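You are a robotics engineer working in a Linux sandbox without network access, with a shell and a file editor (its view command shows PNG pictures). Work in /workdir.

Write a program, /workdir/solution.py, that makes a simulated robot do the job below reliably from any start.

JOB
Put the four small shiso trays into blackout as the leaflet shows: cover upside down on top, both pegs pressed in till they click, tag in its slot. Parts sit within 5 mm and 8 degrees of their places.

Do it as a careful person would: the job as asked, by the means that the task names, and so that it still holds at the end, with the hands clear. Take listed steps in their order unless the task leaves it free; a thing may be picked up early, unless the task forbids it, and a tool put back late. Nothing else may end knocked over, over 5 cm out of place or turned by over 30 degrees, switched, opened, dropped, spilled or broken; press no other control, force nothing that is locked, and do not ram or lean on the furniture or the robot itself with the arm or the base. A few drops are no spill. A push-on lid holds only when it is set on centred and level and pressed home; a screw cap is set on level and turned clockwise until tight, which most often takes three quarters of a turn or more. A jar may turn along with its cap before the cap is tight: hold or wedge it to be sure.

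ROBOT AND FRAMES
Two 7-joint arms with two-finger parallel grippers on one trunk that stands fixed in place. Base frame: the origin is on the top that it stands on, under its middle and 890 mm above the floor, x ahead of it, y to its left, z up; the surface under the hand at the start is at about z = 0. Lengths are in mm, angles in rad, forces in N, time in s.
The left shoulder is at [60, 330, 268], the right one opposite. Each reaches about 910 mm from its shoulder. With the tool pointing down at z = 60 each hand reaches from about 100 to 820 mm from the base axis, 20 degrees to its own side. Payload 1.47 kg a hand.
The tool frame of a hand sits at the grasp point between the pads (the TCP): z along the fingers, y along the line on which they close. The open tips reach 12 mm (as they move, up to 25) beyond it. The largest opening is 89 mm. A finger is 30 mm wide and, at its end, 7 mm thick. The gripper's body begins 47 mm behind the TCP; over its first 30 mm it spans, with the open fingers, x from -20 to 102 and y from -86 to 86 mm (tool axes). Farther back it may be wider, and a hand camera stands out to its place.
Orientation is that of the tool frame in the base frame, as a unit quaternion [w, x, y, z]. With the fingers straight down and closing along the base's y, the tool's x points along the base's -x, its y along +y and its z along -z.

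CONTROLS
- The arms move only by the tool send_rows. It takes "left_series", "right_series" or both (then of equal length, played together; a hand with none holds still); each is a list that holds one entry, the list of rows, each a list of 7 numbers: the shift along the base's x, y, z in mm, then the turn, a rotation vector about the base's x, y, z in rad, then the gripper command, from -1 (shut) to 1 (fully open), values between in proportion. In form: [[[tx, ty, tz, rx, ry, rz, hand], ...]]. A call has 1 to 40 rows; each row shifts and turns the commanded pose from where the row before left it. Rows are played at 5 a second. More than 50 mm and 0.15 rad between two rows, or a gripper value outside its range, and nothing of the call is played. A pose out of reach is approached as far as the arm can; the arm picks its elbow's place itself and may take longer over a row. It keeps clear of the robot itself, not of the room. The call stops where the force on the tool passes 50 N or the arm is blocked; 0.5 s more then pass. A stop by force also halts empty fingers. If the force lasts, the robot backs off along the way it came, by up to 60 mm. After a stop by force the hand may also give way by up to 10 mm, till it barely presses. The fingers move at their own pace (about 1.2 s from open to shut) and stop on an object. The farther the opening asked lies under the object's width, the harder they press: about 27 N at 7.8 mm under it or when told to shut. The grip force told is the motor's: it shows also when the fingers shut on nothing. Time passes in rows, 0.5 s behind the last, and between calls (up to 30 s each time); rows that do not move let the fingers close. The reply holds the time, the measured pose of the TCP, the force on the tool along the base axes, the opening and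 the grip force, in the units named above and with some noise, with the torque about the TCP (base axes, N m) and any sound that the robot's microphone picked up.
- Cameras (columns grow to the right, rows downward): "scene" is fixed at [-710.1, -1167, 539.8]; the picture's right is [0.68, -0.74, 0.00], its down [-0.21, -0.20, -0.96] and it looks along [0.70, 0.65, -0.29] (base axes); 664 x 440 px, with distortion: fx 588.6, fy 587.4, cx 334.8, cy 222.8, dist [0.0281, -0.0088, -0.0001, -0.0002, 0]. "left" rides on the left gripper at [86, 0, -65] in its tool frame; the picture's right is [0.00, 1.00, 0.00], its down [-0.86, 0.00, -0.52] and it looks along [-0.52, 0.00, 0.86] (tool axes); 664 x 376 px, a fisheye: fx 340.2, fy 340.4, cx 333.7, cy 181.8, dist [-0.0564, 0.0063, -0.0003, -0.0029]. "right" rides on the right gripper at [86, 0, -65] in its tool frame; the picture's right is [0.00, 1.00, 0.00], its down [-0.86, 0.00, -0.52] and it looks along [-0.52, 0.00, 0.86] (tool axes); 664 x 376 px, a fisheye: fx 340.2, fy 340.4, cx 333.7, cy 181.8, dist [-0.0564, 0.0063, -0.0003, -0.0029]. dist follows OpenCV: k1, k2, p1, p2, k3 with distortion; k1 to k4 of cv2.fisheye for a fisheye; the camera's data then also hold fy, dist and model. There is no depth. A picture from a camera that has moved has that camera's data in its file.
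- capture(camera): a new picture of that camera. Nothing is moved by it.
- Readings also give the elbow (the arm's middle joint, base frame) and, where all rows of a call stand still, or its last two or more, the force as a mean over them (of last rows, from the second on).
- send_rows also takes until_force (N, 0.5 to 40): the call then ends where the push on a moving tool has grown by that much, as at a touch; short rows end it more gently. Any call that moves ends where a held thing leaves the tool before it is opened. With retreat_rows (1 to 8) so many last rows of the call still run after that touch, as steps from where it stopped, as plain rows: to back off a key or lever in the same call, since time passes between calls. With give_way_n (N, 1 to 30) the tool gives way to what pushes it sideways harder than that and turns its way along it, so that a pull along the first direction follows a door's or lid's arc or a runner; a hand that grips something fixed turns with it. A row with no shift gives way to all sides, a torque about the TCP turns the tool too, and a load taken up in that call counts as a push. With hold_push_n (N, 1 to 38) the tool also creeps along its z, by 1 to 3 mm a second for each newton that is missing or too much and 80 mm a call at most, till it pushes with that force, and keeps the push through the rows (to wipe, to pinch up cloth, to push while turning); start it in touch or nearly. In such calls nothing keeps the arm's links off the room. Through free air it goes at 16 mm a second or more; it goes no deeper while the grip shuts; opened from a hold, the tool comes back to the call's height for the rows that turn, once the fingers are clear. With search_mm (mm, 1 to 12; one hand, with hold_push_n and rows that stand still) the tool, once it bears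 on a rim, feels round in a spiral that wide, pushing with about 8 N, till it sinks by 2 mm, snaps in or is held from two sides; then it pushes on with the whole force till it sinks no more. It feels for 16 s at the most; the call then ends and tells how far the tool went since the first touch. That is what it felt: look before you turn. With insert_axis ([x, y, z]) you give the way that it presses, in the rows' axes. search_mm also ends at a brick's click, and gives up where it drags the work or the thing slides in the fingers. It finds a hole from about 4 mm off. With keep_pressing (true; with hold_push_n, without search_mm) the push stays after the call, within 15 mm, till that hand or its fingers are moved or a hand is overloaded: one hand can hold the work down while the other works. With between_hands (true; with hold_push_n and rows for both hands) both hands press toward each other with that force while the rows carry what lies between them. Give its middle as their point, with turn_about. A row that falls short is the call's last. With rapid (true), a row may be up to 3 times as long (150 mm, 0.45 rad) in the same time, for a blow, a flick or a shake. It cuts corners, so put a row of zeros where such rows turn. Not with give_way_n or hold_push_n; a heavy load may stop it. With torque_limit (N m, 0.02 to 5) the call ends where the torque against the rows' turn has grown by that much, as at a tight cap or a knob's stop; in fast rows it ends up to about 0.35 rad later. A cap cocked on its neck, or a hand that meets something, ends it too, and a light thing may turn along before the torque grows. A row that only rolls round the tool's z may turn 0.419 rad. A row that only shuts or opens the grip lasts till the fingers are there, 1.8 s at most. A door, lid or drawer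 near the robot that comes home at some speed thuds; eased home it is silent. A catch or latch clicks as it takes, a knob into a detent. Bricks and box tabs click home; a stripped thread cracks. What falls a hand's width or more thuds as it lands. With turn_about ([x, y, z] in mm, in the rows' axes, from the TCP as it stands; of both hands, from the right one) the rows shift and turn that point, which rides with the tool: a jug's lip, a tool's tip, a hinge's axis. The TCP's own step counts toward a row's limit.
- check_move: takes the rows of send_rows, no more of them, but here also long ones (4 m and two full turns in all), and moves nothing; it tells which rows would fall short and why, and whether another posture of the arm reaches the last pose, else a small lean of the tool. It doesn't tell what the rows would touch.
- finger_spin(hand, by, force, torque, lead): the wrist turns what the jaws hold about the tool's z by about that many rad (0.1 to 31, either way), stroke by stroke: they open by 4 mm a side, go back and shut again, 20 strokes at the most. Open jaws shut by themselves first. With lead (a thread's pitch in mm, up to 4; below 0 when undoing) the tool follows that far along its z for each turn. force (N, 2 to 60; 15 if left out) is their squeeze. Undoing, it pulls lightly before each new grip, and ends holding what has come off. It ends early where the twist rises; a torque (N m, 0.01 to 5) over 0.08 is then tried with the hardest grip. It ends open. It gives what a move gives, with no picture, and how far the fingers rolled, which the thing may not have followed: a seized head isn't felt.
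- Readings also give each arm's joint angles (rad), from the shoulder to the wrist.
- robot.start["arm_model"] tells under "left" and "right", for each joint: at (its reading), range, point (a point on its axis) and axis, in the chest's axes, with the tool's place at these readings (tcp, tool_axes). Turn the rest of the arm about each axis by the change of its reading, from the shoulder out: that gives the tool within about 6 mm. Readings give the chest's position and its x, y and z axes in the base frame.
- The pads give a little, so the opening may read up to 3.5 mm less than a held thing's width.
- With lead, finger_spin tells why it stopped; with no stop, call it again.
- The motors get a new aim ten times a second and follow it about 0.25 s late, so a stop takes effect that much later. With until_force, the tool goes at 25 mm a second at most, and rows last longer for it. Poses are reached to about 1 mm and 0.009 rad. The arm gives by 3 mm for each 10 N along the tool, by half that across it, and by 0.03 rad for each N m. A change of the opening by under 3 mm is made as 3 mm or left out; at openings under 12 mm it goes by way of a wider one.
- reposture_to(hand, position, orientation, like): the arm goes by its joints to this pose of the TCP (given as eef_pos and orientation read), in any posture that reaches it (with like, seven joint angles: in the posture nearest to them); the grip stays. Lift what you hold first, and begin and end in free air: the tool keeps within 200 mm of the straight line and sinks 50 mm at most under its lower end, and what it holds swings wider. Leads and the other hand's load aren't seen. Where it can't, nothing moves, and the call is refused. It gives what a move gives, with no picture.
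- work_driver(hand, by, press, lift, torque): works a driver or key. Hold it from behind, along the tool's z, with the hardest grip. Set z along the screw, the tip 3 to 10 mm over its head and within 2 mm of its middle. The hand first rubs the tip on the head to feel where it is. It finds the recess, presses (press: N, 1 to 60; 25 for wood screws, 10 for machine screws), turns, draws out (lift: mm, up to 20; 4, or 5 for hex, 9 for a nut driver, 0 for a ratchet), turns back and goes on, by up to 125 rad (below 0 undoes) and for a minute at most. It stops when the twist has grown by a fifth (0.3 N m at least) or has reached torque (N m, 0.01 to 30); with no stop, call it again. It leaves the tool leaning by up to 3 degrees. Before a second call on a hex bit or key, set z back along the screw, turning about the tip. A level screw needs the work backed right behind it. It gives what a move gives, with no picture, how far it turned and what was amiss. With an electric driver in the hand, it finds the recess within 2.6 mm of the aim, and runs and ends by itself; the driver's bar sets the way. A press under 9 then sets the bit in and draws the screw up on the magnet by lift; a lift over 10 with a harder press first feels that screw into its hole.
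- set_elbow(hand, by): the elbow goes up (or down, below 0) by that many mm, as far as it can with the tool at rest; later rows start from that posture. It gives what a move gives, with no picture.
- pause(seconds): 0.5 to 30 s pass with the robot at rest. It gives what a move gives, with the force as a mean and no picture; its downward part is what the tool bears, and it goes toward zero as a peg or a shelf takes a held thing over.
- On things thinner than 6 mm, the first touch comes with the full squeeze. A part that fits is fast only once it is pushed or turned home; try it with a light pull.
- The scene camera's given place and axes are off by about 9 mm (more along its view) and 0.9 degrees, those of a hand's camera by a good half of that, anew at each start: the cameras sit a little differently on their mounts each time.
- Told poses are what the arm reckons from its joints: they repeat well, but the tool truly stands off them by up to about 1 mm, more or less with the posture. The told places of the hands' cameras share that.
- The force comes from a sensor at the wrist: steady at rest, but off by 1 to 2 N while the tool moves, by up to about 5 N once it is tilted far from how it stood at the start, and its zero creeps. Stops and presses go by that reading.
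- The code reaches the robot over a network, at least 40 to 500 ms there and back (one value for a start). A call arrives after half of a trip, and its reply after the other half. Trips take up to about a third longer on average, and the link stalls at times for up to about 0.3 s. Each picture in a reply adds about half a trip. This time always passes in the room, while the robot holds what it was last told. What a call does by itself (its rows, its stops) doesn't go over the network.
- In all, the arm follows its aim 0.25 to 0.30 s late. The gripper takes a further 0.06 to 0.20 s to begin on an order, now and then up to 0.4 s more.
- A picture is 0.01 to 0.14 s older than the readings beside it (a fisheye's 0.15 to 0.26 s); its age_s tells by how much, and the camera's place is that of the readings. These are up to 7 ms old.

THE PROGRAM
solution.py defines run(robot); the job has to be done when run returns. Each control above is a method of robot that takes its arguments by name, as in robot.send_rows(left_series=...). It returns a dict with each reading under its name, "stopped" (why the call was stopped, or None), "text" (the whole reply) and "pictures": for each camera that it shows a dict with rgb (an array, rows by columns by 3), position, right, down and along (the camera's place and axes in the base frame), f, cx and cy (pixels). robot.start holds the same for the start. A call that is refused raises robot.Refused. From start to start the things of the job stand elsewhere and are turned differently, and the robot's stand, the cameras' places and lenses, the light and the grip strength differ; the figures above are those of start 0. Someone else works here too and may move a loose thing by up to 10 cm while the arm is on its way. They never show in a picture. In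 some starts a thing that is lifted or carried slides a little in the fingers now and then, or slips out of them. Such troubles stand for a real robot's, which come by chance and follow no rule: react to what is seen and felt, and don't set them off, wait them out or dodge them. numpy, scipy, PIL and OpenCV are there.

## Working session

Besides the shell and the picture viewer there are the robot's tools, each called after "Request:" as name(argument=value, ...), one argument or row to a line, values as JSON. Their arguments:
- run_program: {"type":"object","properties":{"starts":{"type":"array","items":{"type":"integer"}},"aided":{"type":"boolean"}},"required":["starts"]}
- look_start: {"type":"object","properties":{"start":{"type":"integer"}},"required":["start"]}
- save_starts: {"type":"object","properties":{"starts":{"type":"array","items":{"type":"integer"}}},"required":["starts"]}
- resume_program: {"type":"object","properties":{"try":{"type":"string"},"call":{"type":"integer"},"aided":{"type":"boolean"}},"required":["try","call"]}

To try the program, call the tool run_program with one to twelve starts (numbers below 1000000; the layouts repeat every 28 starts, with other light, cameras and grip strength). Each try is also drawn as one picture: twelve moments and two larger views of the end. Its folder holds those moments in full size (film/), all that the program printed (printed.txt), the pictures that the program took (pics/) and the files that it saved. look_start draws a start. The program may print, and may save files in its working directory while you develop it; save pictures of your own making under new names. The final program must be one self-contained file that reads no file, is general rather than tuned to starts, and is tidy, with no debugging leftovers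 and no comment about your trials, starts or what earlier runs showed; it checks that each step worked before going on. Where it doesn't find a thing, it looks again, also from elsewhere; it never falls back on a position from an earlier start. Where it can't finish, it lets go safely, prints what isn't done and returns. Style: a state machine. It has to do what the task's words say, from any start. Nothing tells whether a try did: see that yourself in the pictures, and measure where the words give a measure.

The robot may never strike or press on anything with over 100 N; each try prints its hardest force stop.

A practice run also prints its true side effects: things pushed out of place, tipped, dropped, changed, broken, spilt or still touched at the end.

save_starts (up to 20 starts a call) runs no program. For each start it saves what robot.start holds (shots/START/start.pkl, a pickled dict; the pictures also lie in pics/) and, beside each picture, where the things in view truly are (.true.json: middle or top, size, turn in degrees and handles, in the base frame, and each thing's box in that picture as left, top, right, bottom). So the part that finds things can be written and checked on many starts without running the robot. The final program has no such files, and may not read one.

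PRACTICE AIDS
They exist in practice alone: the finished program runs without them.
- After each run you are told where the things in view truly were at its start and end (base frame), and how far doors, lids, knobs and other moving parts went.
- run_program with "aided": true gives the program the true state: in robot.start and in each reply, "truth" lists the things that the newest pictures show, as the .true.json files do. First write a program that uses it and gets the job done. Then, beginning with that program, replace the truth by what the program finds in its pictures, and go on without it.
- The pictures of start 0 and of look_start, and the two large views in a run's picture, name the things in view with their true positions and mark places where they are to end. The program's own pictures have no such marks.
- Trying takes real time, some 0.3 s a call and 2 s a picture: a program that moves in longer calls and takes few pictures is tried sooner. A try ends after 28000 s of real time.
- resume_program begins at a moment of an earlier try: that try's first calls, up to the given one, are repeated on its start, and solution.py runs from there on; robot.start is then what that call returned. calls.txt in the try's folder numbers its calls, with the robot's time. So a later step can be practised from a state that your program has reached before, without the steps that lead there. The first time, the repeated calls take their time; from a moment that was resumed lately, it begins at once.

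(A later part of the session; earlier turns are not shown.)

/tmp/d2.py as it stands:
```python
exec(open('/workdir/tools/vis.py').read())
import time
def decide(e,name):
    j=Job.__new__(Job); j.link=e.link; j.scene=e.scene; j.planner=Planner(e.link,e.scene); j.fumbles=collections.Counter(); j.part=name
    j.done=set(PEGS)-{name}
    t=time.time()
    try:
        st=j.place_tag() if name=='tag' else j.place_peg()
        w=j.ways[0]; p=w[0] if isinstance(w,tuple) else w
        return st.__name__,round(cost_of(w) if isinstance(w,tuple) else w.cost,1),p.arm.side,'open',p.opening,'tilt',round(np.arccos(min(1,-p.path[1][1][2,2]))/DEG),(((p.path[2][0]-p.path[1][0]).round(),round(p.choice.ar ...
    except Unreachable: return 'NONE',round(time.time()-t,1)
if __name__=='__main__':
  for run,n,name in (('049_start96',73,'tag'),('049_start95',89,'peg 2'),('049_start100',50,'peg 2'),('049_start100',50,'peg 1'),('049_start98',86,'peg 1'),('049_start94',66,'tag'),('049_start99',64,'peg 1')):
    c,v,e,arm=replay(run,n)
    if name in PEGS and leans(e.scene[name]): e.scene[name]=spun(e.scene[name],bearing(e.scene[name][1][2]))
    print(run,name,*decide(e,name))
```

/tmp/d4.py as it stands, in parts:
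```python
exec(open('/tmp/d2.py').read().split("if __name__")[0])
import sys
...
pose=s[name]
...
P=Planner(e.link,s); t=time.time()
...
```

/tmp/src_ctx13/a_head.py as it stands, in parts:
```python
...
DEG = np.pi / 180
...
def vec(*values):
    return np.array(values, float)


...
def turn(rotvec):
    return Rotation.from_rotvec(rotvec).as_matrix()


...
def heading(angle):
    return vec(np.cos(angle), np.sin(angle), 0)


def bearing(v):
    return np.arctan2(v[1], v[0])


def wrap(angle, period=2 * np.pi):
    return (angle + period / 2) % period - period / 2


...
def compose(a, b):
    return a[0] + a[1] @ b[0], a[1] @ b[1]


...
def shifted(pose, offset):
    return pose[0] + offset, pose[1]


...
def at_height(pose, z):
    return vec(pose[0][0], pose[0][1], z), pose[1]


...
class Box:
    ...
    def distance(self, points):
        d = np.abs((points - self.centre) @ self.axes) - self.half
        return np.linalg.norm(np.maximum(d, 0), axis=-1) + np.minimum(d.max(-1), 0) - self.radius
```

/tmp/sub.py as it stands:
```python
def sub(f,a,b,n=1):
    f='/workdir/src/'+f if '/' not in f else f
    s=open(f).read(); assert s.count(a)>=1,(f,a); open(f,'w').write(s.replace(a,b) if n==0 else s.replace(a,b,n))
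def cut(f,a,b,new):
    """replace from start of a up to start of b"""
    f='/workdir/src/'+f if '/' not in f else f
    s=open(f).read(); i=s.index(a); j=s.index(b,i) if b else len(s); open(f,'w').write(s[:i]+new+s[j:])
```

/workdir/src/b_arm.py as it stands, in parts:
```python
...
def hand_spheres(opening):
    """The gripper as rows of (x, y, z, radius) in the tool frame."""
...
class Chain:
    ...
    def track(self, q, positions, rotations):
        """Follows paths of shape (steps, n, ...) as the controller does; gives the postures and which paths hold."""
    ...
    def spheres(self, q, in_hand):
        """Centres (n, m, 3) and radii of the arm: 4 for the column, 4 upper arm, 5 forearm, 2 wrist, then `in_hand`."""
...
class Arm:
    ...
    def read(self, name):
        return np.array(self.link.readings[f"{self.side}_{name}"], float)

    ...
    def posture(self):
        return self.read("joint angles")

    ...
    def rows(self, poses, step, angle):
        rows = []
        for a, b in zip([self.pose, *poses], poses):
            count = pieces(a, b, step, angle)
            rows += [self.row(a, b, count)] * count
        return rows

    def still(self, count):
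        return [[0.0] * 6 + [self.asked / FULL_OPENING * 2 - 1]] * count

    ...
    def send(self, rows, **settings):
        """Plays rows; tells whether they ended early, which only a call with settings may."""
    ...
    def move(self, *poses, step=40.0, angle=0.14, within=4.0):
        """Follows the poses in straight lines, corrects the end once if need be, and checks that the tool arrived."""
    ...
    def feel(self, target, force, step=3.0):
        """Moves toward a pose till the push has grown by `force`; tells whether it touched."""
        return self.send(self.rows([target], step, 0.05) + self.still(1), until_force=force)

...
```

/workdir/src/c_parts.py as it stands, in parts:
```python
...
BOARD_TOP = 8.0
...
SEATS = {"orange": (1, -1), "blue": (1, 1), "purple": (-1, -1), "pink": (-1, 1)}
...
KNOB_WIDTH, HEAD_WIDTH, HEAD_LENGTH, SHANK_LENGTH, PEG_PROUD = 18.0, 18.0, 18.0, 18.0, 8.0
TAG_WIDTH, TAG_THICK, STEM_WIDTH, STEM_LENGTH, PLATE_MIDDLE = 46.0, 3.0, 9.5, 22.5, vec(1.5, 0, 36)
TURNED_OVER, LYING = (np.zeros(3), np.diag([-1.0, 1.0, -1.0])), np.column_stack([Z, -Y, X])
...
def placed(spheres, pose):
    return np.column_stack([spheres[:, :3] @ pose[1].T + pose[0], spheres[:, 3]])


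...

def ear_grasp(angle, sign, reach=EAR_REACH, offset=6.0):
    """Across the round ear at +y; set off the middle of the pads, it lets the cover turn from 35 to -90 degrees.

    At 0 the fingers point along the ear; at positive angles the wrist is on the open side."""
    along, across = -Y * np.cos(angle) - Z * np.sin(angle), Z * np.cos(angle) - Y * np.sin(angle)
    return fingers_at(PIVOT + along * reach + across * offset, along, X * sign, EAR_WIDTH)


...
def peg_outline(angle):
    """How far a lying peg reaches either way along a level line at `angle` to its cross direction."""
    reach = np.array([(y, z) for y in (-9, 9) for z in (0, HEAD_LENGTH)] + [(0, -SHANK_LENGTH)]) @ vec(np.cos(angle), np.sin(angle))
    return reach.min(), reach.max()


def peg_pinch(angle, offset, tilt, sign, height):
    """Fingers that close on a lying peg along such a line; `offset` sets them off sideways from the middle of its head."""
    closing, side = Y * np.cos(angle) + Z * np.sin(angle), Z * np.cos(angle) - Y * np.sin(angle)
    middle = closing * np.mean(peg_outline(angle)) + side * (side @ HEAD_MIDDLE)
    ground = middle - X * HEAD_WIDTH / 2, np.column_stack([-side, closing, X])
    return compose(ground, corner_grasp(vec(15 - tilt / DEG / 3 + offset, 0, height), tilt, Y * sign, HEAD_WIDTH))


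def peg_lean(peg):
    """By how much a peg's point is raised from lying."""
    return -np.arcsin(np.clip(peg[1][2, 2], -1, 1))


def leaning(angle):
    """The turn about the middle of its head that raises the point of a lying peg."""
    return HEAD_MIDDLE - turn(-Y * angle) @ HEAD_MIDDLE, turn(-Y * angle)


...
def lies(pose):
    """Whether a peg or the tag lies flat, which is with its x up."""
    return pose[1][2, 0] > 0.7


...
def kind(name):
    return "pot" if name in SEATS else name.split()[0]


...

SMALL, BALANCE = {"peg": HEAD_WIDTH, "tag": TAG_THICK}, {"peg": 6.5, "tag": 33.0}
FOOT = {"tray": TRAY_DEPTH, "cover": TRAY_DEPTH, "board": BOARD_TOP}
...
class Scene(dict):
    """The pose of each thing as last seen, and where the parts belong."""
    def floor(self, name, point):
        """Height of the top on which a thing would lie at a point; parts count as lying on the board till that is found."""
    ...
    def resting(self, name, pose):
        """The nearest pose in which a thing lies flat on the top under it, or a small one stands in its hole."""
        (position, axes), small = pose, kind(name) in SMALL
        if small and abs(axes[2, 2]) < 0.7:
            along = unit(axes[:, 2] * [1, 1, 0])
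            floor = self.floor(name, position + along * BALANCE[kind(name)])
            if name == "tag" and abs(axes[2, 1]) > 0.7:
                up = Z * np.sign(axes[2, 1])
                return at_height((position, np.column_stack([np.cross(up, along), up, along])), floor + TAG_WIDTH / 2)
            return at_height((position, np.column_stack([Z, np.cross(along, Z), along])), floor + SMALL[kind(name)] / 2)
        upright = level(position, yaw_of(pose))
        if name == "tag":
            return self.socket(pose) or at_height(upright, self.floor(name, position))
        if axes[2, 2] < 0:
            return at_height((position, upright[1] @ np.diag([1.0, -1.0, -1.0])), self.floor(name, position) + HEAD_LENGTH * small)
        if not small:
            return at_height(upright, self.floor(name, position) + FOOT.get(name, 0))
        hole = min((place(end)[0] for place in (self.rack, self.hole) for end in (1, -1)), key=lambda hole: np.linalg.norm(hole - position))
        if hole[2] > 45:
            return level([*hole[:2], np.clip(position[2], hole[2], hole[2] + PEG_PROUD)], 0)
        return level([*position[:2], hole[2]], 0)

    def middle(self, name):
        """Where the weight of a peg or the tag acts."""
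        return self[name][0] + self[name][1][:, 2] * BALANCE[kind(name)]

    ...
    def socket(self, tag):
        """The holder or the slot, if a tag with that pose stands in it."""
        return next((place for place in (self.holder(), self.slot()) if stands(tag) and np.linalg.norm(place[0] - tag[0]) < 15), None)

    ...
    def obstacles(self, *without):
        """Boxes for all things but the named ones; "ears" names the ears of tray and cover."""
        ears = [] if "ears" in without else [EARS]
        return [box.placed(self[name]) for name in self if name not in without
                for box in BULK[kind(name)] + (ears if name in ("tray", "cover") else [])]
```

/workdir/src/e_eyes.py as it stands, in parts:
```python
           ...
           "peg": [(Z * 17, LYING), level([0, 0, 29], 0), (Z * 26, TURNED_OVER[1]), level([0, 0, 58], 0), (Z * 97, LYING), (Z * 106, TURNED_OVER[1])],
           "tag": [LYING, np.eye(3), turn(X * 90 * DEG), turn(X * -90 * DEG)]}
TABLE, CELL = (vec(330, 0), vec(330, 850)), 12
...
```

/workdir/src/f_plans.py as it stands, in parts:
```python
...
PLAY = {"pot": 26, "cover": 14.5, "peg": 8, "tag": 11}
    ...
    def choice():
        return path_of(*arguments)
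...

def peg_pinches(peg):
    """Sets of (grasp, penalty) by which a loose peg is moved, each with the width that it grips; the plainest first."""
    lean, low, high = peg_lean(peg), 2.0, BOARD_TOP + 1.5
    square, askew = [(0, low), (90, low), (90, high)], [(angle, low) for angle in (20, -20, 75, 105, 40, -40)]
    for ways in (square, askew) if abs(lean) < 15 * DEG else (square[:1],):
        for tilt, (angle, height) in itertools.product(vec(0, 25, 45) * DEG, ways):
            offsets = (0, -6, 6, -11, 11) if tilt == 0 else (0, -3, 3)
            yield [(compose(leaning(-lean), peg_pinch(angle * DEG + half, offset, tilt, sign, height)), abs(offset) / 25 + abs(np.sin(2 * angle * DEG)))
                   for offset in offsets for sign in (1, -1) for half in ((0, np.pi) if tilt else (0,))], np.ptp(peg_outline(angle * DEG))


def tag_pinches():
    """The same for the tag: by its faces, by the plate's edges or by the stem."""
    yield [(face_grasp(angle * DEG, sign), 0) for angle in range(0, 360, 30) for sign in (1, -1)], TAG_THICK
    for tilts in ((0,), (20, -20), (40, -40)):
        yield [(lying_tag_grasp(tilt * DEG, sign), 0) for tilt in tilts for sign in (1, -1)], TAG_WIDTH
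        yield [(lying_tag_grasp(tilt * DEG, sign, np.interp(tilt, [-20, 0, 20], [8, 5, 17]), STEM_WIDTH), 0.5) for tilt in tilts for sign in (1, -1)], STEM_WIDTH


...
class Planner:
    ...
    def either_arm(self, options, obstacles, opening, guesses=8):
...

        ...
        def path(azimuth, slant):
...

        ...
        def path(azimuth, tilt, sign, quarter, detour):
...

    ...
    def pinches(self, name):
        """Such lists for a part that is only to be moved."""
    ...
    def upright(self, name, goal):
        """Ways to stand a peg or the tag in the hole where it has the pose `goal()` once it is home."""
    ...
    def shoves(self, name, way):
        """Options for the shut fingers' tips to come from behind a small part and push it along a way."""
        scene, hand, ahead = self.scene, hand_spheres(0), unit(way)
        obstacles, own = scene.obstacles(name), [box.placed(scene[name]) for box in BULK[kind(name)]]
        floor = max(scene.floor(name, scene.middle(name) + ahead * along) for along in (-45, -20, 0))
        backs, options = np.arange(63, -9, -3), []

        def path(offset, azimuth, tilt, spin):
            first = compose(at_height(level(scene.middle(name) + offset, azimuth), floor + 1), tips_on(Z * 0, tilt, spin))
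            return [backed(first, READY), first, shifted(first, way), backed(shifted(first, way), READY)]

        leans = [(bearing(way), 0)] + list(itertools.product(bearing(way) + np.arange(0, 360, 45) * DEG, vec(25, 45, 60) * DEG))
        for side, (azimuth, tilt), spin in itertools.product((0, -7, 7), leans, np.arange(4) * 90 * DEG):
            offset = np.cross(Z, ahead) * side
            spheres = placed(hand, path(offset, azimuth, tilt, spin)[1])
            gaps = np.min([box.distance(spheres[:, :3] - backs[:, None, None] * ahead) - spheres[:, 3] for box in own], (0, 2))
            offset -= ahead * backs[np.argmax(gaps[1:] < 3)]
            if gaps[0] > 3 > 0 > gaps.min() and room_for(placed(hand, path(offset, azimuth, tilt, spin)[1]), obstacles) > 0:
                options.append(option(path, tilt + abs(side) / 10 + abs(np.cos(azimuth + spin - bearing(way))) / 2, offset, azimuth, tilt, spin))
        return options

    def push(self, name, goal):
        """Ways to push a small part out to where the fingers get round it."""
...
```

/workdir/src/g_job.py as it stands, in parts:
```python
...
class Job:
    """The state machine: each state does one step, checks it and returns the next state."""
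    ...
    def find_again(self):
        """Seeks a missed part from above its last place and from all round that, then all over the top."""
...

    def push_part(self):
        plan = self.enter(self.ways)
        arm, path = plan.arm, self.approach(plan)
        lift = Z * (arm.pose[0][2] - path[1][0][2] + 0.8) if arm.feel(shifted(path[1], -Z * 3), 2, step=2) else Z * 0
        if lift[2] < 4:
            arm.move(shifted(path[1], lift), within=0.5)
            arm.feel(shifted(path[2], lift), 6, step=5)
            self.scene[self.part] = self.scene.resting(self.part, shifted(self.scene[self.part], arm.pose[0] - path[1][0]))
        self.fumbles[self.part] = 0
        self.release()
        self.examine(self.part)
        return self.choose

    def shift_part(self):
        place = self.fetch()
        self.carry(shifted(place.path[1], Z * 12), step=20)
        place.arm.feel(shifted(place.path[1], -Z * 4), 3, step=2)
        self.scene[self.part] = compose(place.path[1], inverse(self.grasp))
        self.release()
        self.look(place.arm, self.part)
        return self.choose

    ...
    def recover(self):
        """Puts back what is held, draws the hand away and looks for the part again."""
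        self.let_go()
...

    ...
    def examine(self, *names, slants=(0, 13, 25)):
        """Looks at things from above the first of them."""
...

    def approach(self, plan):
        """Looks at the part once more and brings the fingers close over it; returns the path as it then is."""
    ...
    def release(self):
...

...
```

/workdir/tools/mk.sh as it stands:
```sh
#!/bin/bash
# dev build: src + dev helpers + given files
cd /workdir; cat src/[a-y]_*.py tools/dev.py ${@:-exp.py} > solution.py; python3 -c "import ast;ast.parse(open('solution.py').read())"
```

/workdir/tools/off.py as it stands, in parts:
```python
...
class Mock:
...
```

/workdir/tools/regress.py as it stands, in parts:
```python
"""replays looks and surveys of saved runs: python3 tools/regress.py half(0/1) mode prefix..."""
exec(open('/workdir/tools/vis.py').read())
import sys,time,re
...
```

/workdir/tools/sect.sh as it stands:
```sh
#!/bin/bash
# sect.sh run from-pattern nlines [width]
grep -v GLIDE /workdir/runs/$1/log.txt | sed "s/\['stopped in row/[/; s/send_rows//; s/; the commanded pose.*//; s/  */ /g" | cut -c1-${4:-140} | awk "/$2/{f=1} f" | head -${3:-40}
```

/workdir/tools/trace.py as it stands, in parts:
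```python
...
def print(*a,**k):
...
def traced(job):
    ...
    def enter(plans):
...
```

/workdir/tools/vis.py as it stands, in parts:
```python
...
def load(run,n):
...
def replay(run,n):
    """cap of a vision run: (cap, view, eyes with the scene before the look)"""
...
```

View /tmp/m.png

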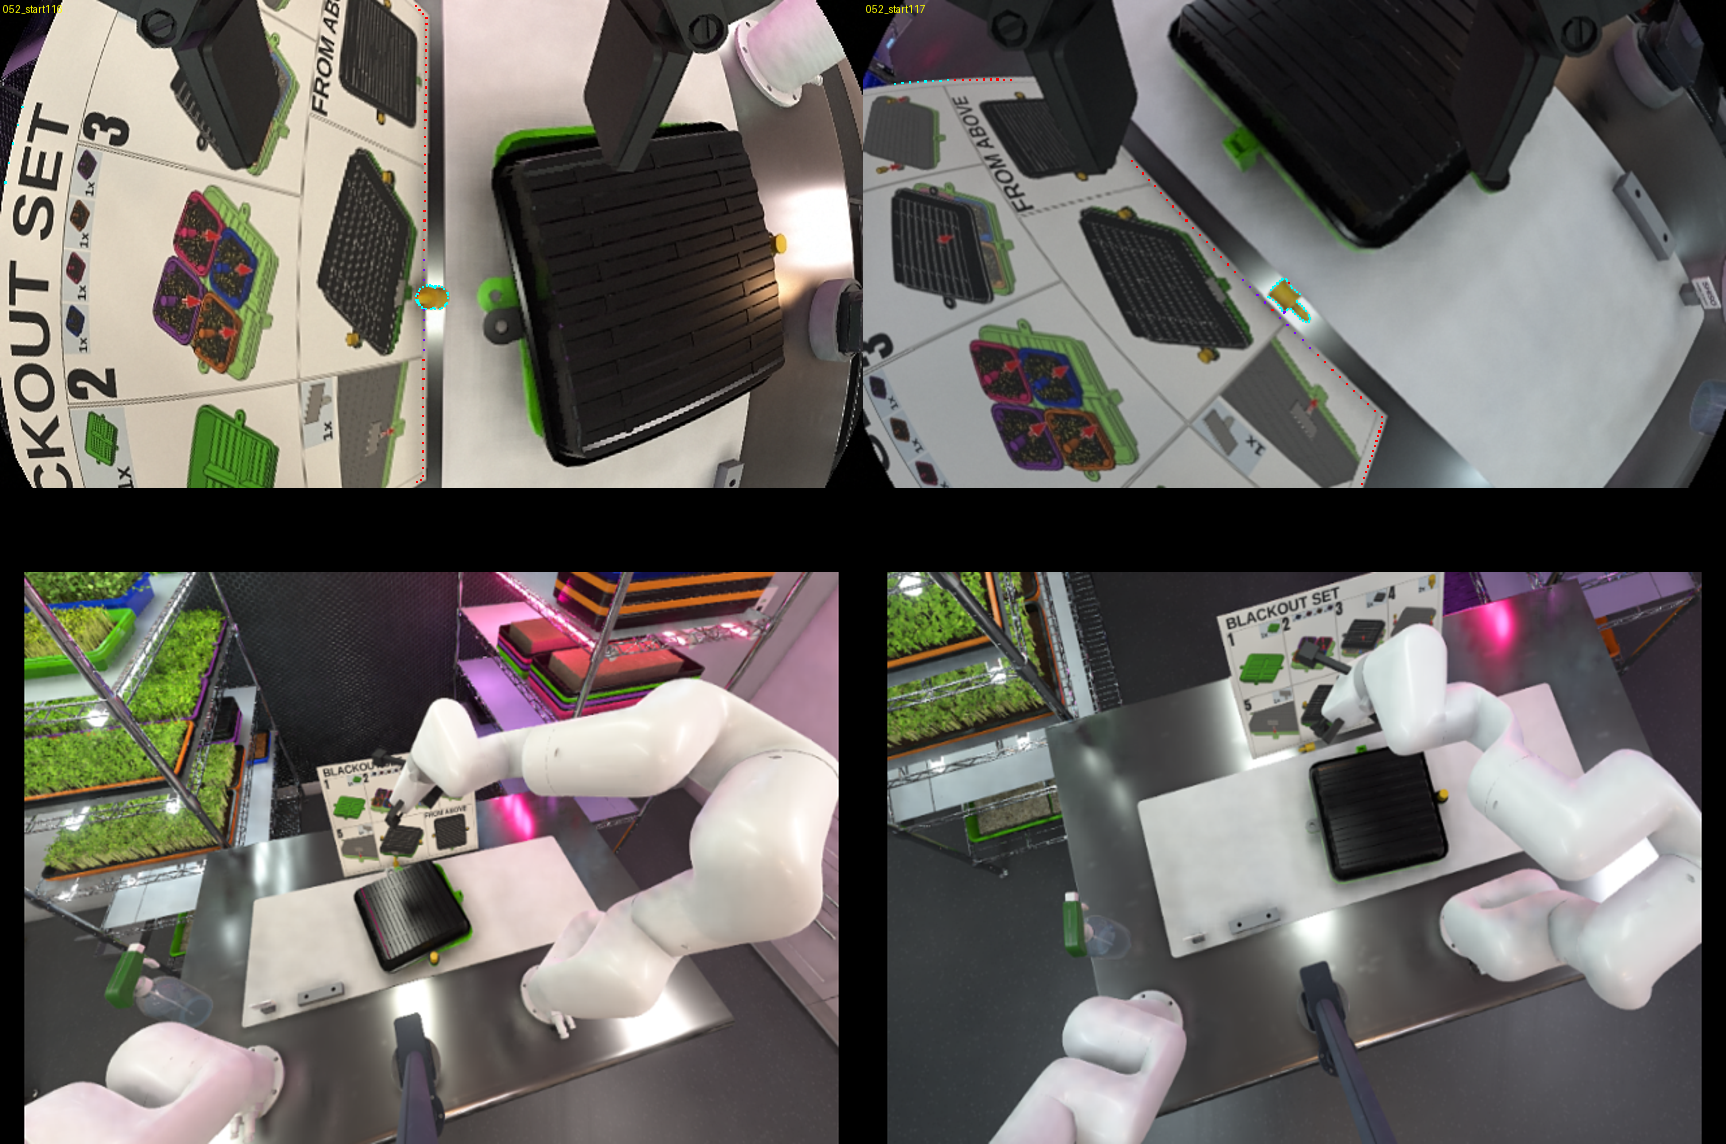

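```bash
cd /workdir; (timeout 300 python3 /tmp/d4.py 052_start116 47 "peg 1" > /tmp/o2.txt 2>&1 &); cat > /tmp/d6.py <<'E'
exec(open('/tmp/d2.py').read().split("if __name__")[0])
import sys
run,n,name=sys.argv[1],int(sys.argv[2]),sys.argv[3]
c,v,e,arm=replay(run,n); s=e.scene; pose=s[name]; print(pose[0].round(1),pose[1].round(2))
ob=s.obstacles(name)
for grasps,w in peg_pinches(pose):
    hs=hand_spheres(w+PLAY['peg']); r=[[(b.distance(placed(hs,compose(pose,g))[:,:3])-hs[:,3]).min() for b in ob] for g,_ in grasps]
    k=np.argmax(np.min(r,1)); print(round(w),len(grasps),np.round(np.min(r,1),0).max(),ob[np.argmin(r[k])].size)
E
python3 /tmp/d6.py 052_start117 65 "peg 2" | head -14;  python3 /tmp/d6.py 052_start116 47 "peg 1"; python3 /tmp/d4.py 052_start117 65 "peg 2"; cat /tmp/o2.txt; grep -n "leaflet" src/d_shapes.py
```

```text
[ 494.4 -112.7    9. ] [[ 0. -1.  0.]
 [-0. -0. -1.]
 [ 1.  0. -0.]]
18 10 -20.0 [120. 440. 320.]
36 10 -5.0 [209. 209.  40.]
36 10 3.0 [209. 209.  40.]
18 12 -21.0 [120. 440. 320.]
36 12 -12.0 [209. 209.  40.]
36 12 -4.0 [209. 209.  40.]
18 12 -25.0 [120. 440. 320.]
36 12 -28.0 [215. 215.  28.]
36 12 -25.0 [209. 209.  40.]
23 10 -16.0 [120. 440. 320.]
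23 10 -15.0 [120. 440. 320.]
[496.7 -45.8  23.2] [[-0.89  0.03 -0.45]
 [ 0.03  1.    0.01]
 [ 0.45  0.   -0.89]]
18 10 -1.0 [120. 440. 320.]
18 12 -6.0 [120. 440. 320.]
18 12 -37.0 [209. 209.  40.]
[ 494. -113.    9.] [[ 0. -1.  0.]
 [-0. -0. -1.]
 [ 1. -0. -0.]] board [169.  88.   1.] tray [173. 109. -39.]
pinches 0 [] 3.3370518684387207
NONE 20.7
[497. -46.  23.] [[-0.89  0.03 -0.45]
 [ 0.03  1.    0.01]
 [ 0.45 -0.   -0.89]] board [173.  54.  15.] tray [  6. 181. -25.]
pinches 0 [] 0.3649630546569824
NONE 9.9
120:    "leaflet": [Solid("white", block((0, 1), (-211, 211), (0, 304)) @ LEAFLET_LEAN.T)],
```

```bash
cd /workdir; cat tools/dev.py | head -40; grep -n "capture" runs/052_start115/calls.txt | sed -n 58,61p; grep -n "capture" runs/052_start117/calls.txt | sed -n 63,64p;  grep -n "capture" runs/052_start116/calls.txt | sed -n 45,46p; grep -n "capture" runs/052_start114/calls.txt | sed -n 54,56p; sed -n 1,3p runs/052_start115/calls.txt
```

```text
# ---- dev helpers
import pickle, time
np.set_printoptions(suppress=True,precision=2,linewidth=200)
def truth(link,name):
    return [t for t in link.readings['truth'] if name in t['name'] and 'trigger' not in t['name']]
def tshow(link,*names):
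    for n in names:
        for a in truth(link,n): print('   TRUE',a['name'],a['centre'],a['yaw'],a['tilt'],a['foot_top_z'])
def show(arm,tag=''):
    r=arm.link.readings;h=arm.side
    snd=[l for l in r['text'].split('\n') if 'sound' in l or 'click' in l or 'thud' in l]
    print(tag,h,r['t'],r[h+'_eef_pos'],r['stopped'],'F',r[h+'_wrist_force'],'M',r[h+'_moment'],'w',r[h+'_gripper_width'],r[h+'_finger_force'],'q',np.round(r[h+'_joint angles'],2).tolist(),snd)
_n=[0]
def snap(link,cam,name=None):
    link.call('pause',seconds=.5)
    r=link.robot.capture(camera=cam); r['state']=link.readings; _n[0]+=1
    pickle.dump(r,open(f'cap_{name or _n[0]}.pkl','wb'))
    if 'truth' in r: link.readings=dict(link.readings,truth=r['truth'])
    return r
def true_pose(t,flipped=False):
    n,c,y=t['name'],np.array(t['centre'],float),t['yaw']*DEG
    if 'watering' in n: return level(c-heading(y-90*DEG)*9+Z*20,y-90*DEG)
    if 'cover' in n: return compose(level(c-Z*20,y-90*DEG),TURNED_OVER) if t['tilt']>90 or flipped else level(c+Z*20,y-90*DEG)
    if 'shiso' in n: return level([c[0],c[1],c[2]-31.5],y)
    if 'tag' in n: return level(c-Z*25,y-90*DEG)
    if 'board' in n: return level([c[0],c[1],8],y+90*DEG)
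    if 'leaflet' in n: return level((c-heading(y+90*DEG)*97)*[1,1,0],y+90*DEG)
    if 'bottle' in n: return level(c*[1,1,0],0)
    if 'peg' in n:
        if t['tilt']<30: return level(c,y)
        a=heading(y+90*DEG); return c,np.column_stack([Z,np.cross(a,Z),a])
def true_scene(link):
    s=Scene(); T=lambda n:truth(link,n)
    for k,n in (('tray','watering'),('cover','cover'),('tag','crop tag'),('board','board')): s[k]=true_pose(T(n)[0])
    s.update(zip(PEGS,[true_pose(t) for t in T('rim peg')]))
    s.update(zip(('pink','purple','orange','blue'),sorted([true_pose(t) for t in T('shiso')],key=lambda p:(p[0][0]>380,p[0][1]))))
    s['leaflet']=true_pose(T('leaflet')[0]); s['bottle']=true_pose(T('bottle')[0])
    return s
528:528 899.0 s capture
538:538 913.4 s capture
547:547 928.7 s capture
560:560 950.5 s capture
518:518 988.9 s capture
542:542 1028.4 s capture
397:397 672.6 s capture
402:402 680.8 s capture
480:480 850.0 s capture
497:497 876.9 s capture
509:509 901.0 s capture
1 1.6 s send_rows
2 3.1 s send_rows
3 5.2 s reposture_to
```

```bash
cd /workdir; cat > tools/exp_push.py <<'E'

def resumed(robot,run,n):
    job=traced(Job(robot)); c=pickle.load(open(f'/workdir/runs/{run}/cap_{n:03d}.pkl','rb'))
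    job.scene.clear(); job.scene.update(c['prior']); job.eyes.mounts.update(c['mounts']); job.done|={'survey','pots','cover',*SEATS}
    for arm in job.planner.arms: arm.asked=arm.opening
    return job
def run(robot):
    job=resumed(robot,'052_start115',60); job.part='tag'; s=job.scene; P=job.planner
    def where(): return [(t['centre'],t['yaw'],t['tilt']) for t in robot.capture(camera='scene')['truth'] if 'crop tag' in t['name']]
    def go(plans,mode):
        plan=job.enter(plans); arm,path=plan.arm,job.approach(plan); m0=s.middle('tag').copy()
        t=arm.feel(shifted(path[1],-Z*6),4,step=1); dz=arm.pose[0][2]-path[1][0][2]; way=path[2][0]-path[1][0]; p0=arm.pose[0]
        if mode==0: r=arm.feel(shifted(arm.pose,way),9,step=4)
        else: r=arm.send(arm.rows([shifted(arm.pose,way)],4,1),hold_push_n=3,insert_axis=[0,0,-1])
        went=arm.pose[0]-p0; F=arm.force; job.release(); job.examine('tag')
        if 'tag' in job.lost: job.find_again()
        print('R',mode,'az',round(wrap(plan.choice.arguments[1]-bearing(way))/DEG),np.round(np.array(plan.choice.arguments[2:])/DEG),t,round(dz,1),r,went.round(),F.round(),'tag',(s.middle('tag')-m0).round())
    for mode in (0,0,1):
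        if P.upright('tag',s.slot) or P.pinches('tag'): break
        go(P.push('tag',None),mode)
    for mode,az,tilt,spin in [(m,*v) for v in ((0,0,90),(0,0,0),(180,25,90),(90,45,90),(90,25,0),(0,25,90)) for m in (0,1)]:
        d=vec(360,110,0)-s.middle('tag')*[1,1,0]
        for a in (0,45,-45,90,-90,180):
            way=heading(bearing(d)+a*DEG)*45
            o=[o for o in P.shoves('tag',way) if abs(wrap(o[0].arguments[1]-bearing(way)-az*DEG))<.01 and abs(o[0].arguments[2]-tilt*DEG)<.01 and abs(wrap(o[0].arguments[3]-spin*DEG,np.pi))<.01]
            plans=P.either_arm(o,s.obstacles('tag'),0,8)
            if plans:
                try: go(plans,mode)
                except Trouble as e: print('T',e); job.recover()
                break
E
tools/mk.sh tools/trace.py tools/trace_eyes.py tools/exp_push.py
```

```text
(no output)
```

Request:
resume_program(
  try="052_start115",
  call=559,
  aided=true,
)

```text
start 115: the program ran to its end; ended at 1195 s after 127 calls; force stops 0; side effects: none; picture: runs/053_start115/film.png
truly, at the start (base frame, mm): square watering tray middle [331.0, -180.0, 28.0], turned -90.0 degrees; small shiso tray middle [285.0, 215.0, 40.0], turned -76.0 degrees; small shiso tray middle [423.0, 55.0, 40.0], turned 0.0 degrees; small shiso tray middle [285.0, 55.0, 40.0], turned 91.0 degrees; small shiso tray middle [463.0, 320.0, 32.0], turned -106.0 degrees; square cover tray middle [276.0, -580.0, 28.0], turned 89.0 degrees; crop tag middle [187.0, 200.0, 37.0], turned -90.0 degrees; rim peg middle [187.0, 115.0, 29.0], turned -90.0 degrees; rim peg middle [187.0, 55.0, 29.0], turned -90.0 degrees; misting bottle trigger middle [269.0, 358.0, 184.0], turned to -0.0 degrees (shut 0.0, open 20.0);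 misting bottle middle [239.0, 363.0, 114.0], turned 170.0 degrees; tray work board middle [325.0, -200.0, 17.0], turned -90.0 degrees; blackout leaflet middle [600.0, -198.0, 133.0], turned -89.0 degrees
truly, at the end (base frame, mm): square watering tray middle [327.0, -194.0, 28.0], turned -95.0 degrees; square cover tray middle [336.0, -195.0, 68.0], turned -95.0 degrees; crop tag middle [404.0, -62.0, 10.0], turned -145.0 degrees; rim peg middle [325.0, -328.0, 54.0], turned 81.0 degrees; rim peg middle [347.0, -61.0, 54.0], turned 77.0 degrees; blackout leaflet middle [600.0, -198.0, 133.0], turned -89.0 degrees; tray work board middle [325.0, -200.0, 17.0], turned -90.0 degrees; misting bottle trigger middle [269.0, 358.0, 184.0], turned to -0.0 degrees (shut 0.0, open 20.0); misting bottle middle [239.0, 363.0, 114.0], turned 170.0 degrees
truly, parts that move: misting bottle trigger turns from 0 (shut) to 20 (open) degrees: -0 at the start, -0 to -0 on the way, -0 at the end
R 0 az 45 [ 45. 270.] True 6.8 False [40. 22.  0.] [ 0. -0. -1.] tag [-0.  2. -0.]
R 0 az 45 [ 45. 270.] True 6.4 False [40. 22.  0.] [ 0. -1. -1.] tag [0. 0. 0.]
R 1 az -45 [45. 90.] True 0.5 False [-76.  45.  -3.] [ 4. -2.  4.] tag [ 0.  1. -0.]
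R 0 az 0 [0. 0.] True -0.9 False [ 12. -41.   0.] [0. 5. 0.] tag [  5. -23.  -0.]
```

```bash
cd /workdir; python3 - <<'E'
exec(open('/tmp/sub.py').read())
cut('g_job.py','    def push_part(self','    def shift_part','''    def push_part(self):
        """Sets the shut fingers' tips on the top behind a small part and slides them along."""
        plan = self.enter(self.ways)
        arm, path = plan.arm, self.approach(plan)
        if not arm.feel(shifted(path[1], Z * 2), 5, step=5):
            arm.send(arm.still(6), hold_push_n=2.5, insert_axis=[0, 0, -1])
            gap = arm.pose[0][2] - path[1][0][2] + 0.5
            lift = Z * gap * (gap > -4)
            arm.move(shifted(path[1], lift), within=0.5)
            arm.feel(shifted(path[2], lift), 4, step=4)
            self.scene[self.part] = self.scene.resting(self.part, shifted(self.scene[self.part], arm.pose[0] - path[1][0]))
        self.fumbles[self.part] = 0
        self.release()
        self.examine(self.part)
        return self.choose

''')
sub('f_plans.py','''        leans = [(bearing(way), 0)] + list(itertools.product(bearing(way) + np.arange(0, 360, 45) * DEG, vec(25, 45, 60) * DEG))
''','''        azimuths = vec(90, -90) if name == "tag" and lies(scene[name]) else np.arange(0, 360, 45)
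        leans = [(bearing(way), 0)] + list(itertools.product(bearing(way) + azimuths * DEG, vec(12, 25, 45, 60) * DEG))
''')
sub('f_plans.py','''to come from behind a small part and push it along a way."""''','''to push a small part along a way; they would ride up on the flat tag unless they lean only sideways."""''')
sub('f_plans.py',' + abs(np.cos(azimuth + spin - bearing(way))) / 2, offset',', offset')
cut('f_plans.py','def peg_pinches(','def tag_pinches','''def peg_pinches(peg):
    """Sets of (grasp, penalty) by which a loose peg is moved, each with the width that it grips; the plainest first."""
    lean, low, high = peg_lean(peg), 2.0, BOARD_TOP + 1.5
    rounds = [(0, low), (90, low)], [(0, 5.5), (90, 5.5)], [(angle, low) for angle in (20, -20, 75, 105, 40, -40)], [(90, high)]
    for ways in rounds if abs(lean) < 15 * DEG else ([(0, low)], [(0, high)]):
        for tilt, (angle, height) in itertools.product(vec(0, 12, 25, 45) * DEG, ways):
            offsets = (0, -6, 6, -11, 11) if tilt == 0 else (0, -3, 3, -6)
            yield [(compose(leaning(-lean), peg_pinch(angle * DEG + half, offset, tilt, sign, height)), abs(offset) / 25 + abs(np.sin(2 * angle * DEG)))
                   for offset in offsets for sign in (1, -1) for half in ((0, np.pi) if tilt else (0,))], np.ptp(peg_outline(angle * DEG))


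''')
sub('e_eyes.py','''"tag": [LYING, np.eye(3), turn(X * 90 * DEG), turn(X * -90 * DEG)]}''','''"tag": [LYING, *(turn(X * angle * DEG) for angle in (0, 90, -90, 180))]}''')
sub('c_parts.py','''        if name == "tag":
            return self.socket(pose) or at_height(upright, self.floor(name, position))
        if axes[2, 2] < 0:
            return at_height((position, upright[1] @ np.diag([1.0, -1.0, -1.0])), self.floor(name, position) + HEAD_LENGTH * small)
''','''        if axes[2, 2] < 0:
            return at_height((position, upright[1] @ np.diag([1.0, -1.0, -1.0])), self.floor(name, position) + TOP_END.get(kind(name), 0))
        if name == "tag":
            return self.socket(pose) or at_height(upright, self.floor(name, position))
''')
sub('c_parts.py','SMALL, BALANCE = {"peg": HEAD_WIDTH, "tag": TAG_THICK}, {"peg": 6.5, "tag": 33.0}','SMALL, BALANCE, TOP_END = {"peg": HEAD_WIDTH, "tag": TAG_THICK}, {"peg": 6.5, "tag": 33.0}, {"peg": HEAD_LENGTH, "tag": 50.0}')
s=open('tools/exp_push.py').read()
s=s[:s.index('def run(')]+'''def run(robot):
    job=resumed(robot,'052_start115',60); job.part='tag'; s=job.scene; P=job.planner
    def go(plans):
        m0=s.middle('tag').copy(); job.ways=plans; p=plans[0]; way=p.path[2][0]-p.path[1][0]; job.push_part()
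        if 'tag' in job.lost: job.find_again()
        print('R az',round(wrap(p.choice.arguments[1]-bearing(way))/DEG),np.round(np.array(p.choice.arguments[2:])/DEG),way.round(),'tag',(s.middle('tag')-m0).round())
    for mode in (0,0,1):
        if P.pinches('tag') and mode: break
        plans=P.push('tag',None)
        if plans: go(plans)
    for az,tilt,spin in ((0,0,90),(0,0,0),(90,25,90),(90,45,90),(90,25,0),(90,45,0),(0,0,90),(0,0,0)):
        d=vec(360,110,0)-s.middle('tag')*[1,1,0]
        for a in (0,30,-30,60,-60)+(90,-90,180)*(np.linalg.norm(d)<60):
            way=heading(bearing(d)+a*DEG)*45
            o=[o for o in P.shoves('tag',way) if abs(wrap(o[0].arguments[1]-bearing(way)-az*DEG,np.pi))<.01 and abs(o[0].arguments[2]-tilt*DEG)<.01 and abs(wrap(o[0].arguments[3]-spin*DEG,np.pi))<.01]
            plans=P.either_arm(o,s.obstacles('tag'),0,8)
            if plans:
                try: go(plans)
                except Trouble as e: print('T',e); job.recover()
                break
'''
open('tools/exp_push.py','w').write(s)
E
tools/mk.sh tools/trace.py tools/trace_eyes.py tools/exp_push.py;  (timeout 300 python3 /tmp/d4.py 052_start116 47 "peg 1" > /tmp/o2.txt 2>&1 &); python3 /tmp/d4.py 052_start117 65 "peg 2" | tail -2; sleep 3; tail -2 /tmp/o2.txt
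```

```text
pinches 0 [] 5.4888596534729
NONE 27.0
pinches 1 [np.float64(1.4)] 1.0237548351287842
shift_part 2.3 right open 26.0 tilt 0  8.3
```

Request:
resume_program(
  try="052_start115",
  call=559,
  aided=true,
)

```text
start 115: the program crashed; ended at 1031 s after 47 calls; force stops 0; side effects: none; picture: runs/054_start115/film.png
truly, at the start (base frame, mm): square watering tray middle [331.0, -180.0, 28.0], turned -90.0 degrees; small shiso tray middle [285.0, 215.0, 40.0], turned -76.0 degrees; small shiso tray middle [423.0, 55.0, 40.0], turned 0.0 degrees; small shiso tray middle [285.0, 55.0, 40.0], turned 91.0 degrees; small shiso tray middle [463.0, 320.0, 32.0], turned -106.0 degrees; square cover tray middle [276.0, -580.0, 28.0], turned 89.0 degrees; crop tag middle [187.0, 200.0, 37.0], turned -90.0 degrees; rim peg middle [187.0, 115.0, 29.0], turned -90.0 degrees; rim peg middle [187.0, 55.0, 29.0], turned -90.0 degrees; misting bottle trigger middle [269.0, 358.0, 184.0], turned to -0.0 degrees (shut 0.0, open 20.0); misting bottle middle [239.0, 363.0, 114.0], turned 170.0 degrees; tray work board middle [325.0, -200.0, 17.0], turned -90.0 degrees; blackout leaflet middle [600.0, -198.0, 133.0], turned -89.0 degrees
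truly, at the end (base frame, mm): square watering tray middle [332.0, -180.0, 28.0], turned -91.0 degrees; square cover tray middle [341.0, -180.0, 68.0], turned -91.0 degrees; crop tag middle [400.0, -40.0, 10.0], turned -142.0 degrees; rim peg middle [339.0, -314.0, 54.0], turned 85.0 degrees; rim peg middle [342.0, -46.0, 54.0], turned 81.0 degrees; tray work board middle [325.0, -200.0, 17.0], turned -90.0 degrees; blackout leaflet middle [600.0, -198.0, 133.0], turned -89.0 degrees; misting bottle middle [239.0, 363.0, 114.0], turned 170.0 degrees; misting bottle trigger middle [269.0, 358.0, 184.0], turned to -0.0 degrees (shut 0.0, open 20.0)
truly, parts that move: misting bottle trigger turns from 0 (shut) to 20 (open) degrees: -0 at the start, -0 to -0 on the way, -0 at the end
R az -90 [ 45. 270.] [-145.   40.    0.] tag [-0. -0. -1.]
Traceback (most recent call last):
  File "solution.py", line 2429, in run
    if plans: go(plans)
              ~~^^^^^^^
  File "solution.py", line 2423, in go
    m0=s.middle('tag').copy(); job.ways=plans; p=plans[0]; way=p.path[2][0]-p.path[1][0]; job.push_part()
                                                                                          ~~~~~~~~~~~~~^^
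  File "solution.py", line 2369, in g
    r=f(*a,**k)
  File "solution.py", line 2042, in push_part
    arm, path = plan.arm, self.approach(plan)
                          ~~~~~~~~~~~~~^^^^^^
  File "solution.py", line 2209, in approach
    plan.arm.move(near, within=0.5)
    ~~~~~~~~~~~~~^^^^^^^^^^^^^^^^^^
  File "solution.py", line 505, in move
    self.send(self.rows(poses, step, angle) + self.still(2))
    ~~~~~~~~~^^^^^^^^^^^^^^^^^^^^^^^^^^^^^^^^^^^^^^^^^^^^^^^
  File "solution.py", line 497, in send
    raise Trouble(stopped)
<run_path>.Trouble: stopped in row 3 (left hand): the arm was blocked (upper arm on something outside); the commanded pose is now the measured one
```

```bash
cd /workdir; tools/sect.sh 054_start115 "push_part" 30 190; grep GLIDE runs/054_start115/log.txt | tail -2; tail -12 runs/054_start115/calls.txt; ls runs/054_start115/film
```

```text
== push_part tag 950.3
 plan left 2.9 tilt 45 args [[40.46, -11.25, 0.0], 1.3, 0.79, 4.71]
 see 1 board [325.8, -200.9, 8.0] yaw 0 tilt 0 moved 0.0
 see 1 tag [384.6, -21.3, 9.7] yaw -29 tilt 90 ERR [-0.1, -1.1, -0.5] ttilt 90 moved 2.1
 left 6 976.4 [453.7, -29.0, 48.9] F [-0.1, -0.6, -0.9] w 0.0 []
 left 5 980.7 [451.4, -40.9, 38.4] F [0.0, -0.3, -0.7] w 0.0 [ 5 (left hand): TOUCH']
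 plan right 0.3 tilt 25 args [1.57, 0.0]
 see 2 tag [385.1, -19.5, 9.7] yaw -97 tilt 91 ERR [0.3, 0.7, -0.5] ttilt 90 moved 1.9
R az -90 [ 45. 270.] [-145. 40. 0.] tag [-0. -0. -1.]
== push_part tag 998.0
 plan left 6.1 tilt 60 args [[-30.8, -0.71, 0.0], 1.82, 1.05, 0.0]
 see 3 board [325.3, -200.9, 8.0] yaw 0 tilt 0 moved 0.4
 see 3 tag [384.5, -20.9, 9.8] yaw -100 tilt 90 ERR [0.0, -0.5, -0.4] ttilt 90 moved 1.5
 left 6 1029.5 [365.6, -12.6, 47.2] F [0.4, -1.0, -1.0] w 0.0 ['the left upper arm leant on something, up to 23 N']
 left 1031.4 [359.7, -11.2, 56.9] F [0.6, -1.1, -1.1] w 0.0 ['the left upper arm leant on something, up to 49 N', 'hardest press of base, trunk or arm so far: 47 N', 'stopped in row 3 (left 
      GLIDE left 2.3 0.56 0.02 [-0.91, 0.49, 1.11, 2.0, -1.81, 0.54, 1.15] [-0.98, 0.9, 1.18, 2.24, -2.37, 0.36, 1.21]
      GLIDE left 1.4 0.46 0.12 [-0.98, 0.9, 1.18, 2.24, -2.37, 0.36, 1.21] [-1.01, 1.28, 1.17, 2.48, -2.83, 0.12, 1.18]
595 1014.5 s reposture_to
596 1015.8 s reposture_to
597 1017.3 s reposture_to
598 1018.9 s reposture_to
599 1021.2 s reposture_to
600 1022.6 s reposture_to
601 1023.9 s send_rows
602 1025.0 s pause
603 1025.2 s capture
604 1026.8 s send_rows
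605 1029.5 s send_rows
606 1031.4 s send_rows
00_949s.png
01_949s.png
02_949s.png
03_1005s.png
04_1005s.png
05_1005s.png
06_1005s.png
07_1005s.png
08_1005s.png
09_1031s.png
10_1031s.png
11_1031s.png
```

View /workdir/runs/054_start115/film.png

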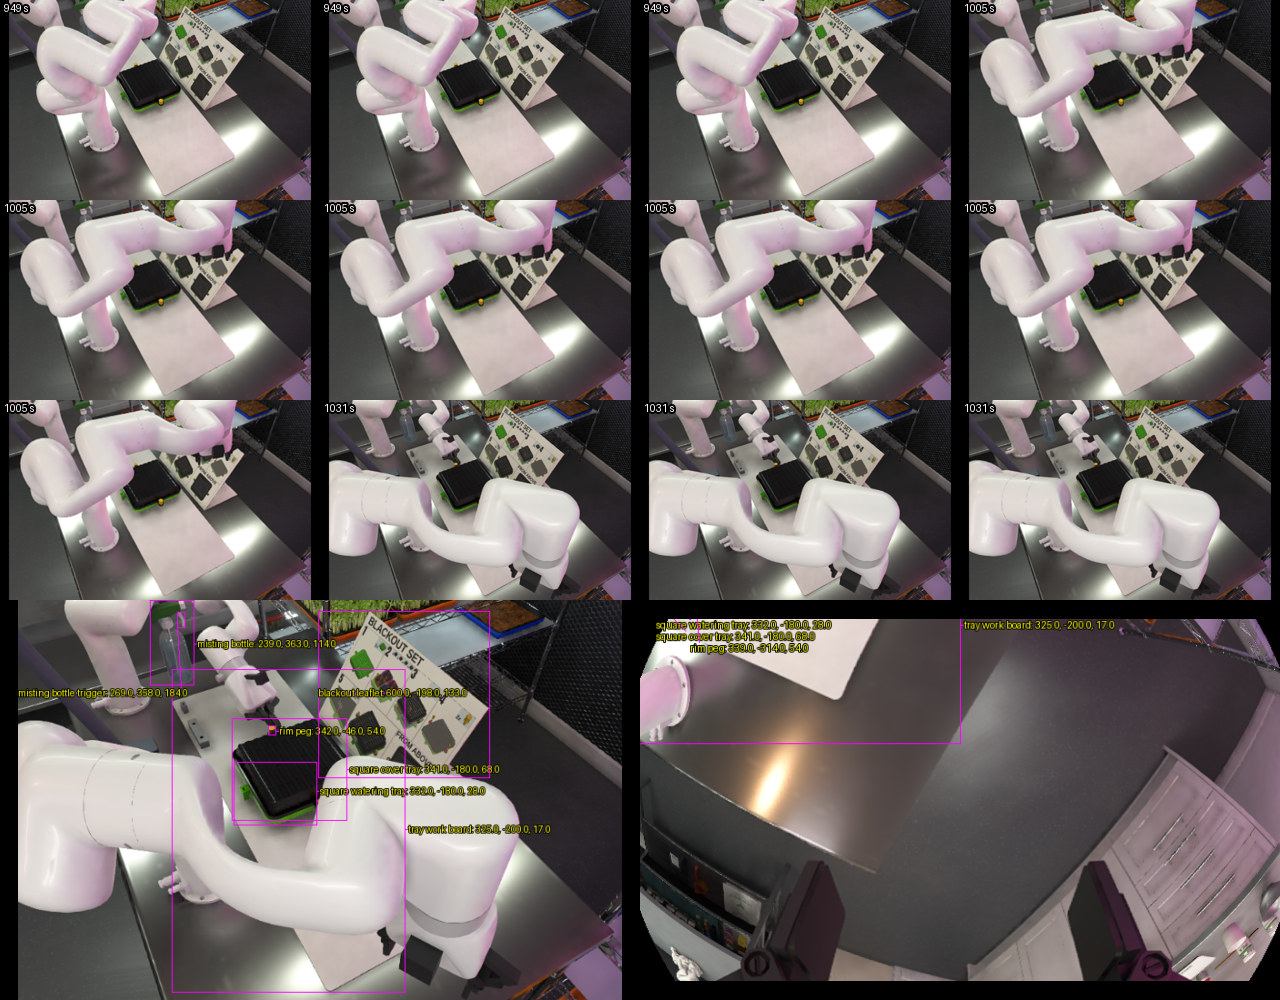

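```bash
cd /workdir; python3 - <<'E'
exec(open('/workdir/tools/vis.py').read())
c,v,e,arm=replay('054_start115',3)
print(c['state']['left_elbow'],arm.posture.round(2),arm.pose[0])
p=arm.pose; tgt=(vec(365.6,-12.6,47.2),p[1])
tr,g=arm.chain.track(arm.posture[None],np.linspace(p[0],tgt[0],8)[1:,None],np.tile(p[1],(7,1,1,1)))
for q in (tr[0],tr[-1]):
    cs,r=arm.chain.spheres(q,hand_spheres(0)); print(q.round(2))
    for k in range(3,15): print(k,cs[0,k].round(),r[k],min((round(float(b.distance(cs[0,k])-r[k])),n) for n in e.scene for b in Scene({n:e.scene[n]}).obstacles()))
print(e.scene['bottle'][0],arm.chain.points.round(),arm.chain.axes.round(2))
E
grep -l "leant\|arm was blocked" runs/*/log.txt | tr '\n' ' '
```

```text
[253.1, 547.9, 329.9] [-1.01  1.29  1.16  2.47 -2.83  0.11  1.18] [357.8  22.1  66. ]
[[-1.01  1.29  1.16  2.47 -2.83  0.11  1.18]]
3 [ 60. 330. 268.] 72.0 (70, 'bottle')
4 [ 97. 389. 288.] 72.0 (49, 'bottle')
5 [135. 449. 309.] 62.0 (61, 'bottle')
6 [172. 509. 330.] 56.0 (98, 'bottle')
7 [253. 548. 330.] 72.0 (104, 'bottle')
8 [323. 500. 291.] 60.0 (71, 'bottle')
9 [335. 440. 259.] 48.0 (32, 'bottle')
10 [346. 380. 227.] 46.0 (10, 'bottle')
11 [358. 321. 195.] 54.0 (17, 'bottle')
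12 [369. 261. 164.] 58.0 (50, 'bottle')
13 [314. 194. 168.] 48.0 (79, 'bottle')
14 [304. 232. 191.] 48.0 (41, 'bottle')
[[-0.88  1.37  1.13  2.39 -2.85  0.19  1.17]]
3 [ 60. 330. 268.] 72.0 (70, 'bottle')
4 [106. 385. 282.] 72.0 (38, 'bottle')
5 [152. 441. 297.] 62.0 (39, 'bottle')
6 [197. 496. 311.] 56.0 (71, 'bottle')
7 [282. 525. 304.] 72.0 (74, 'bottle')
8 [348. 472. 264.] 60.0 (50, 'bottle')
9 [355. 410. 234.] 48.0 (25, 'bottle')
10 [363. 349. 204.] 46.0 (24, 'bottle')
11 [370. 288. 175.] 54.0 (40, 'bottle')
12 [377. 226. 145.] 58.0 (78, 'bottle')
13 [322. 160. 149.] 48.0 (93, 'board')
14 [312. 197. 172.] 48.0 (75, 'bottle')
[241.13 362.82  -0.  ] [[ 60. 330. 268.]
 [ 60. 330. 268.]
 [-42. 462. 509.]
 [ -4. 440. 537.]
 [281. 239. 584.]
 [281. 239. 584.]
 [341. 193. 487.]] [[ 0.    0.   -1.  ]
 [ 0.79  0.61  0.  ]
 [ 0.35 -0.45 -0.82]
 [ 0.59  0.79 -0.18]
 [-0.79  0.61  0.09]
 [ 0.61  0.79 -0.  ]
 [ 0.    0.    1.  ]]
```

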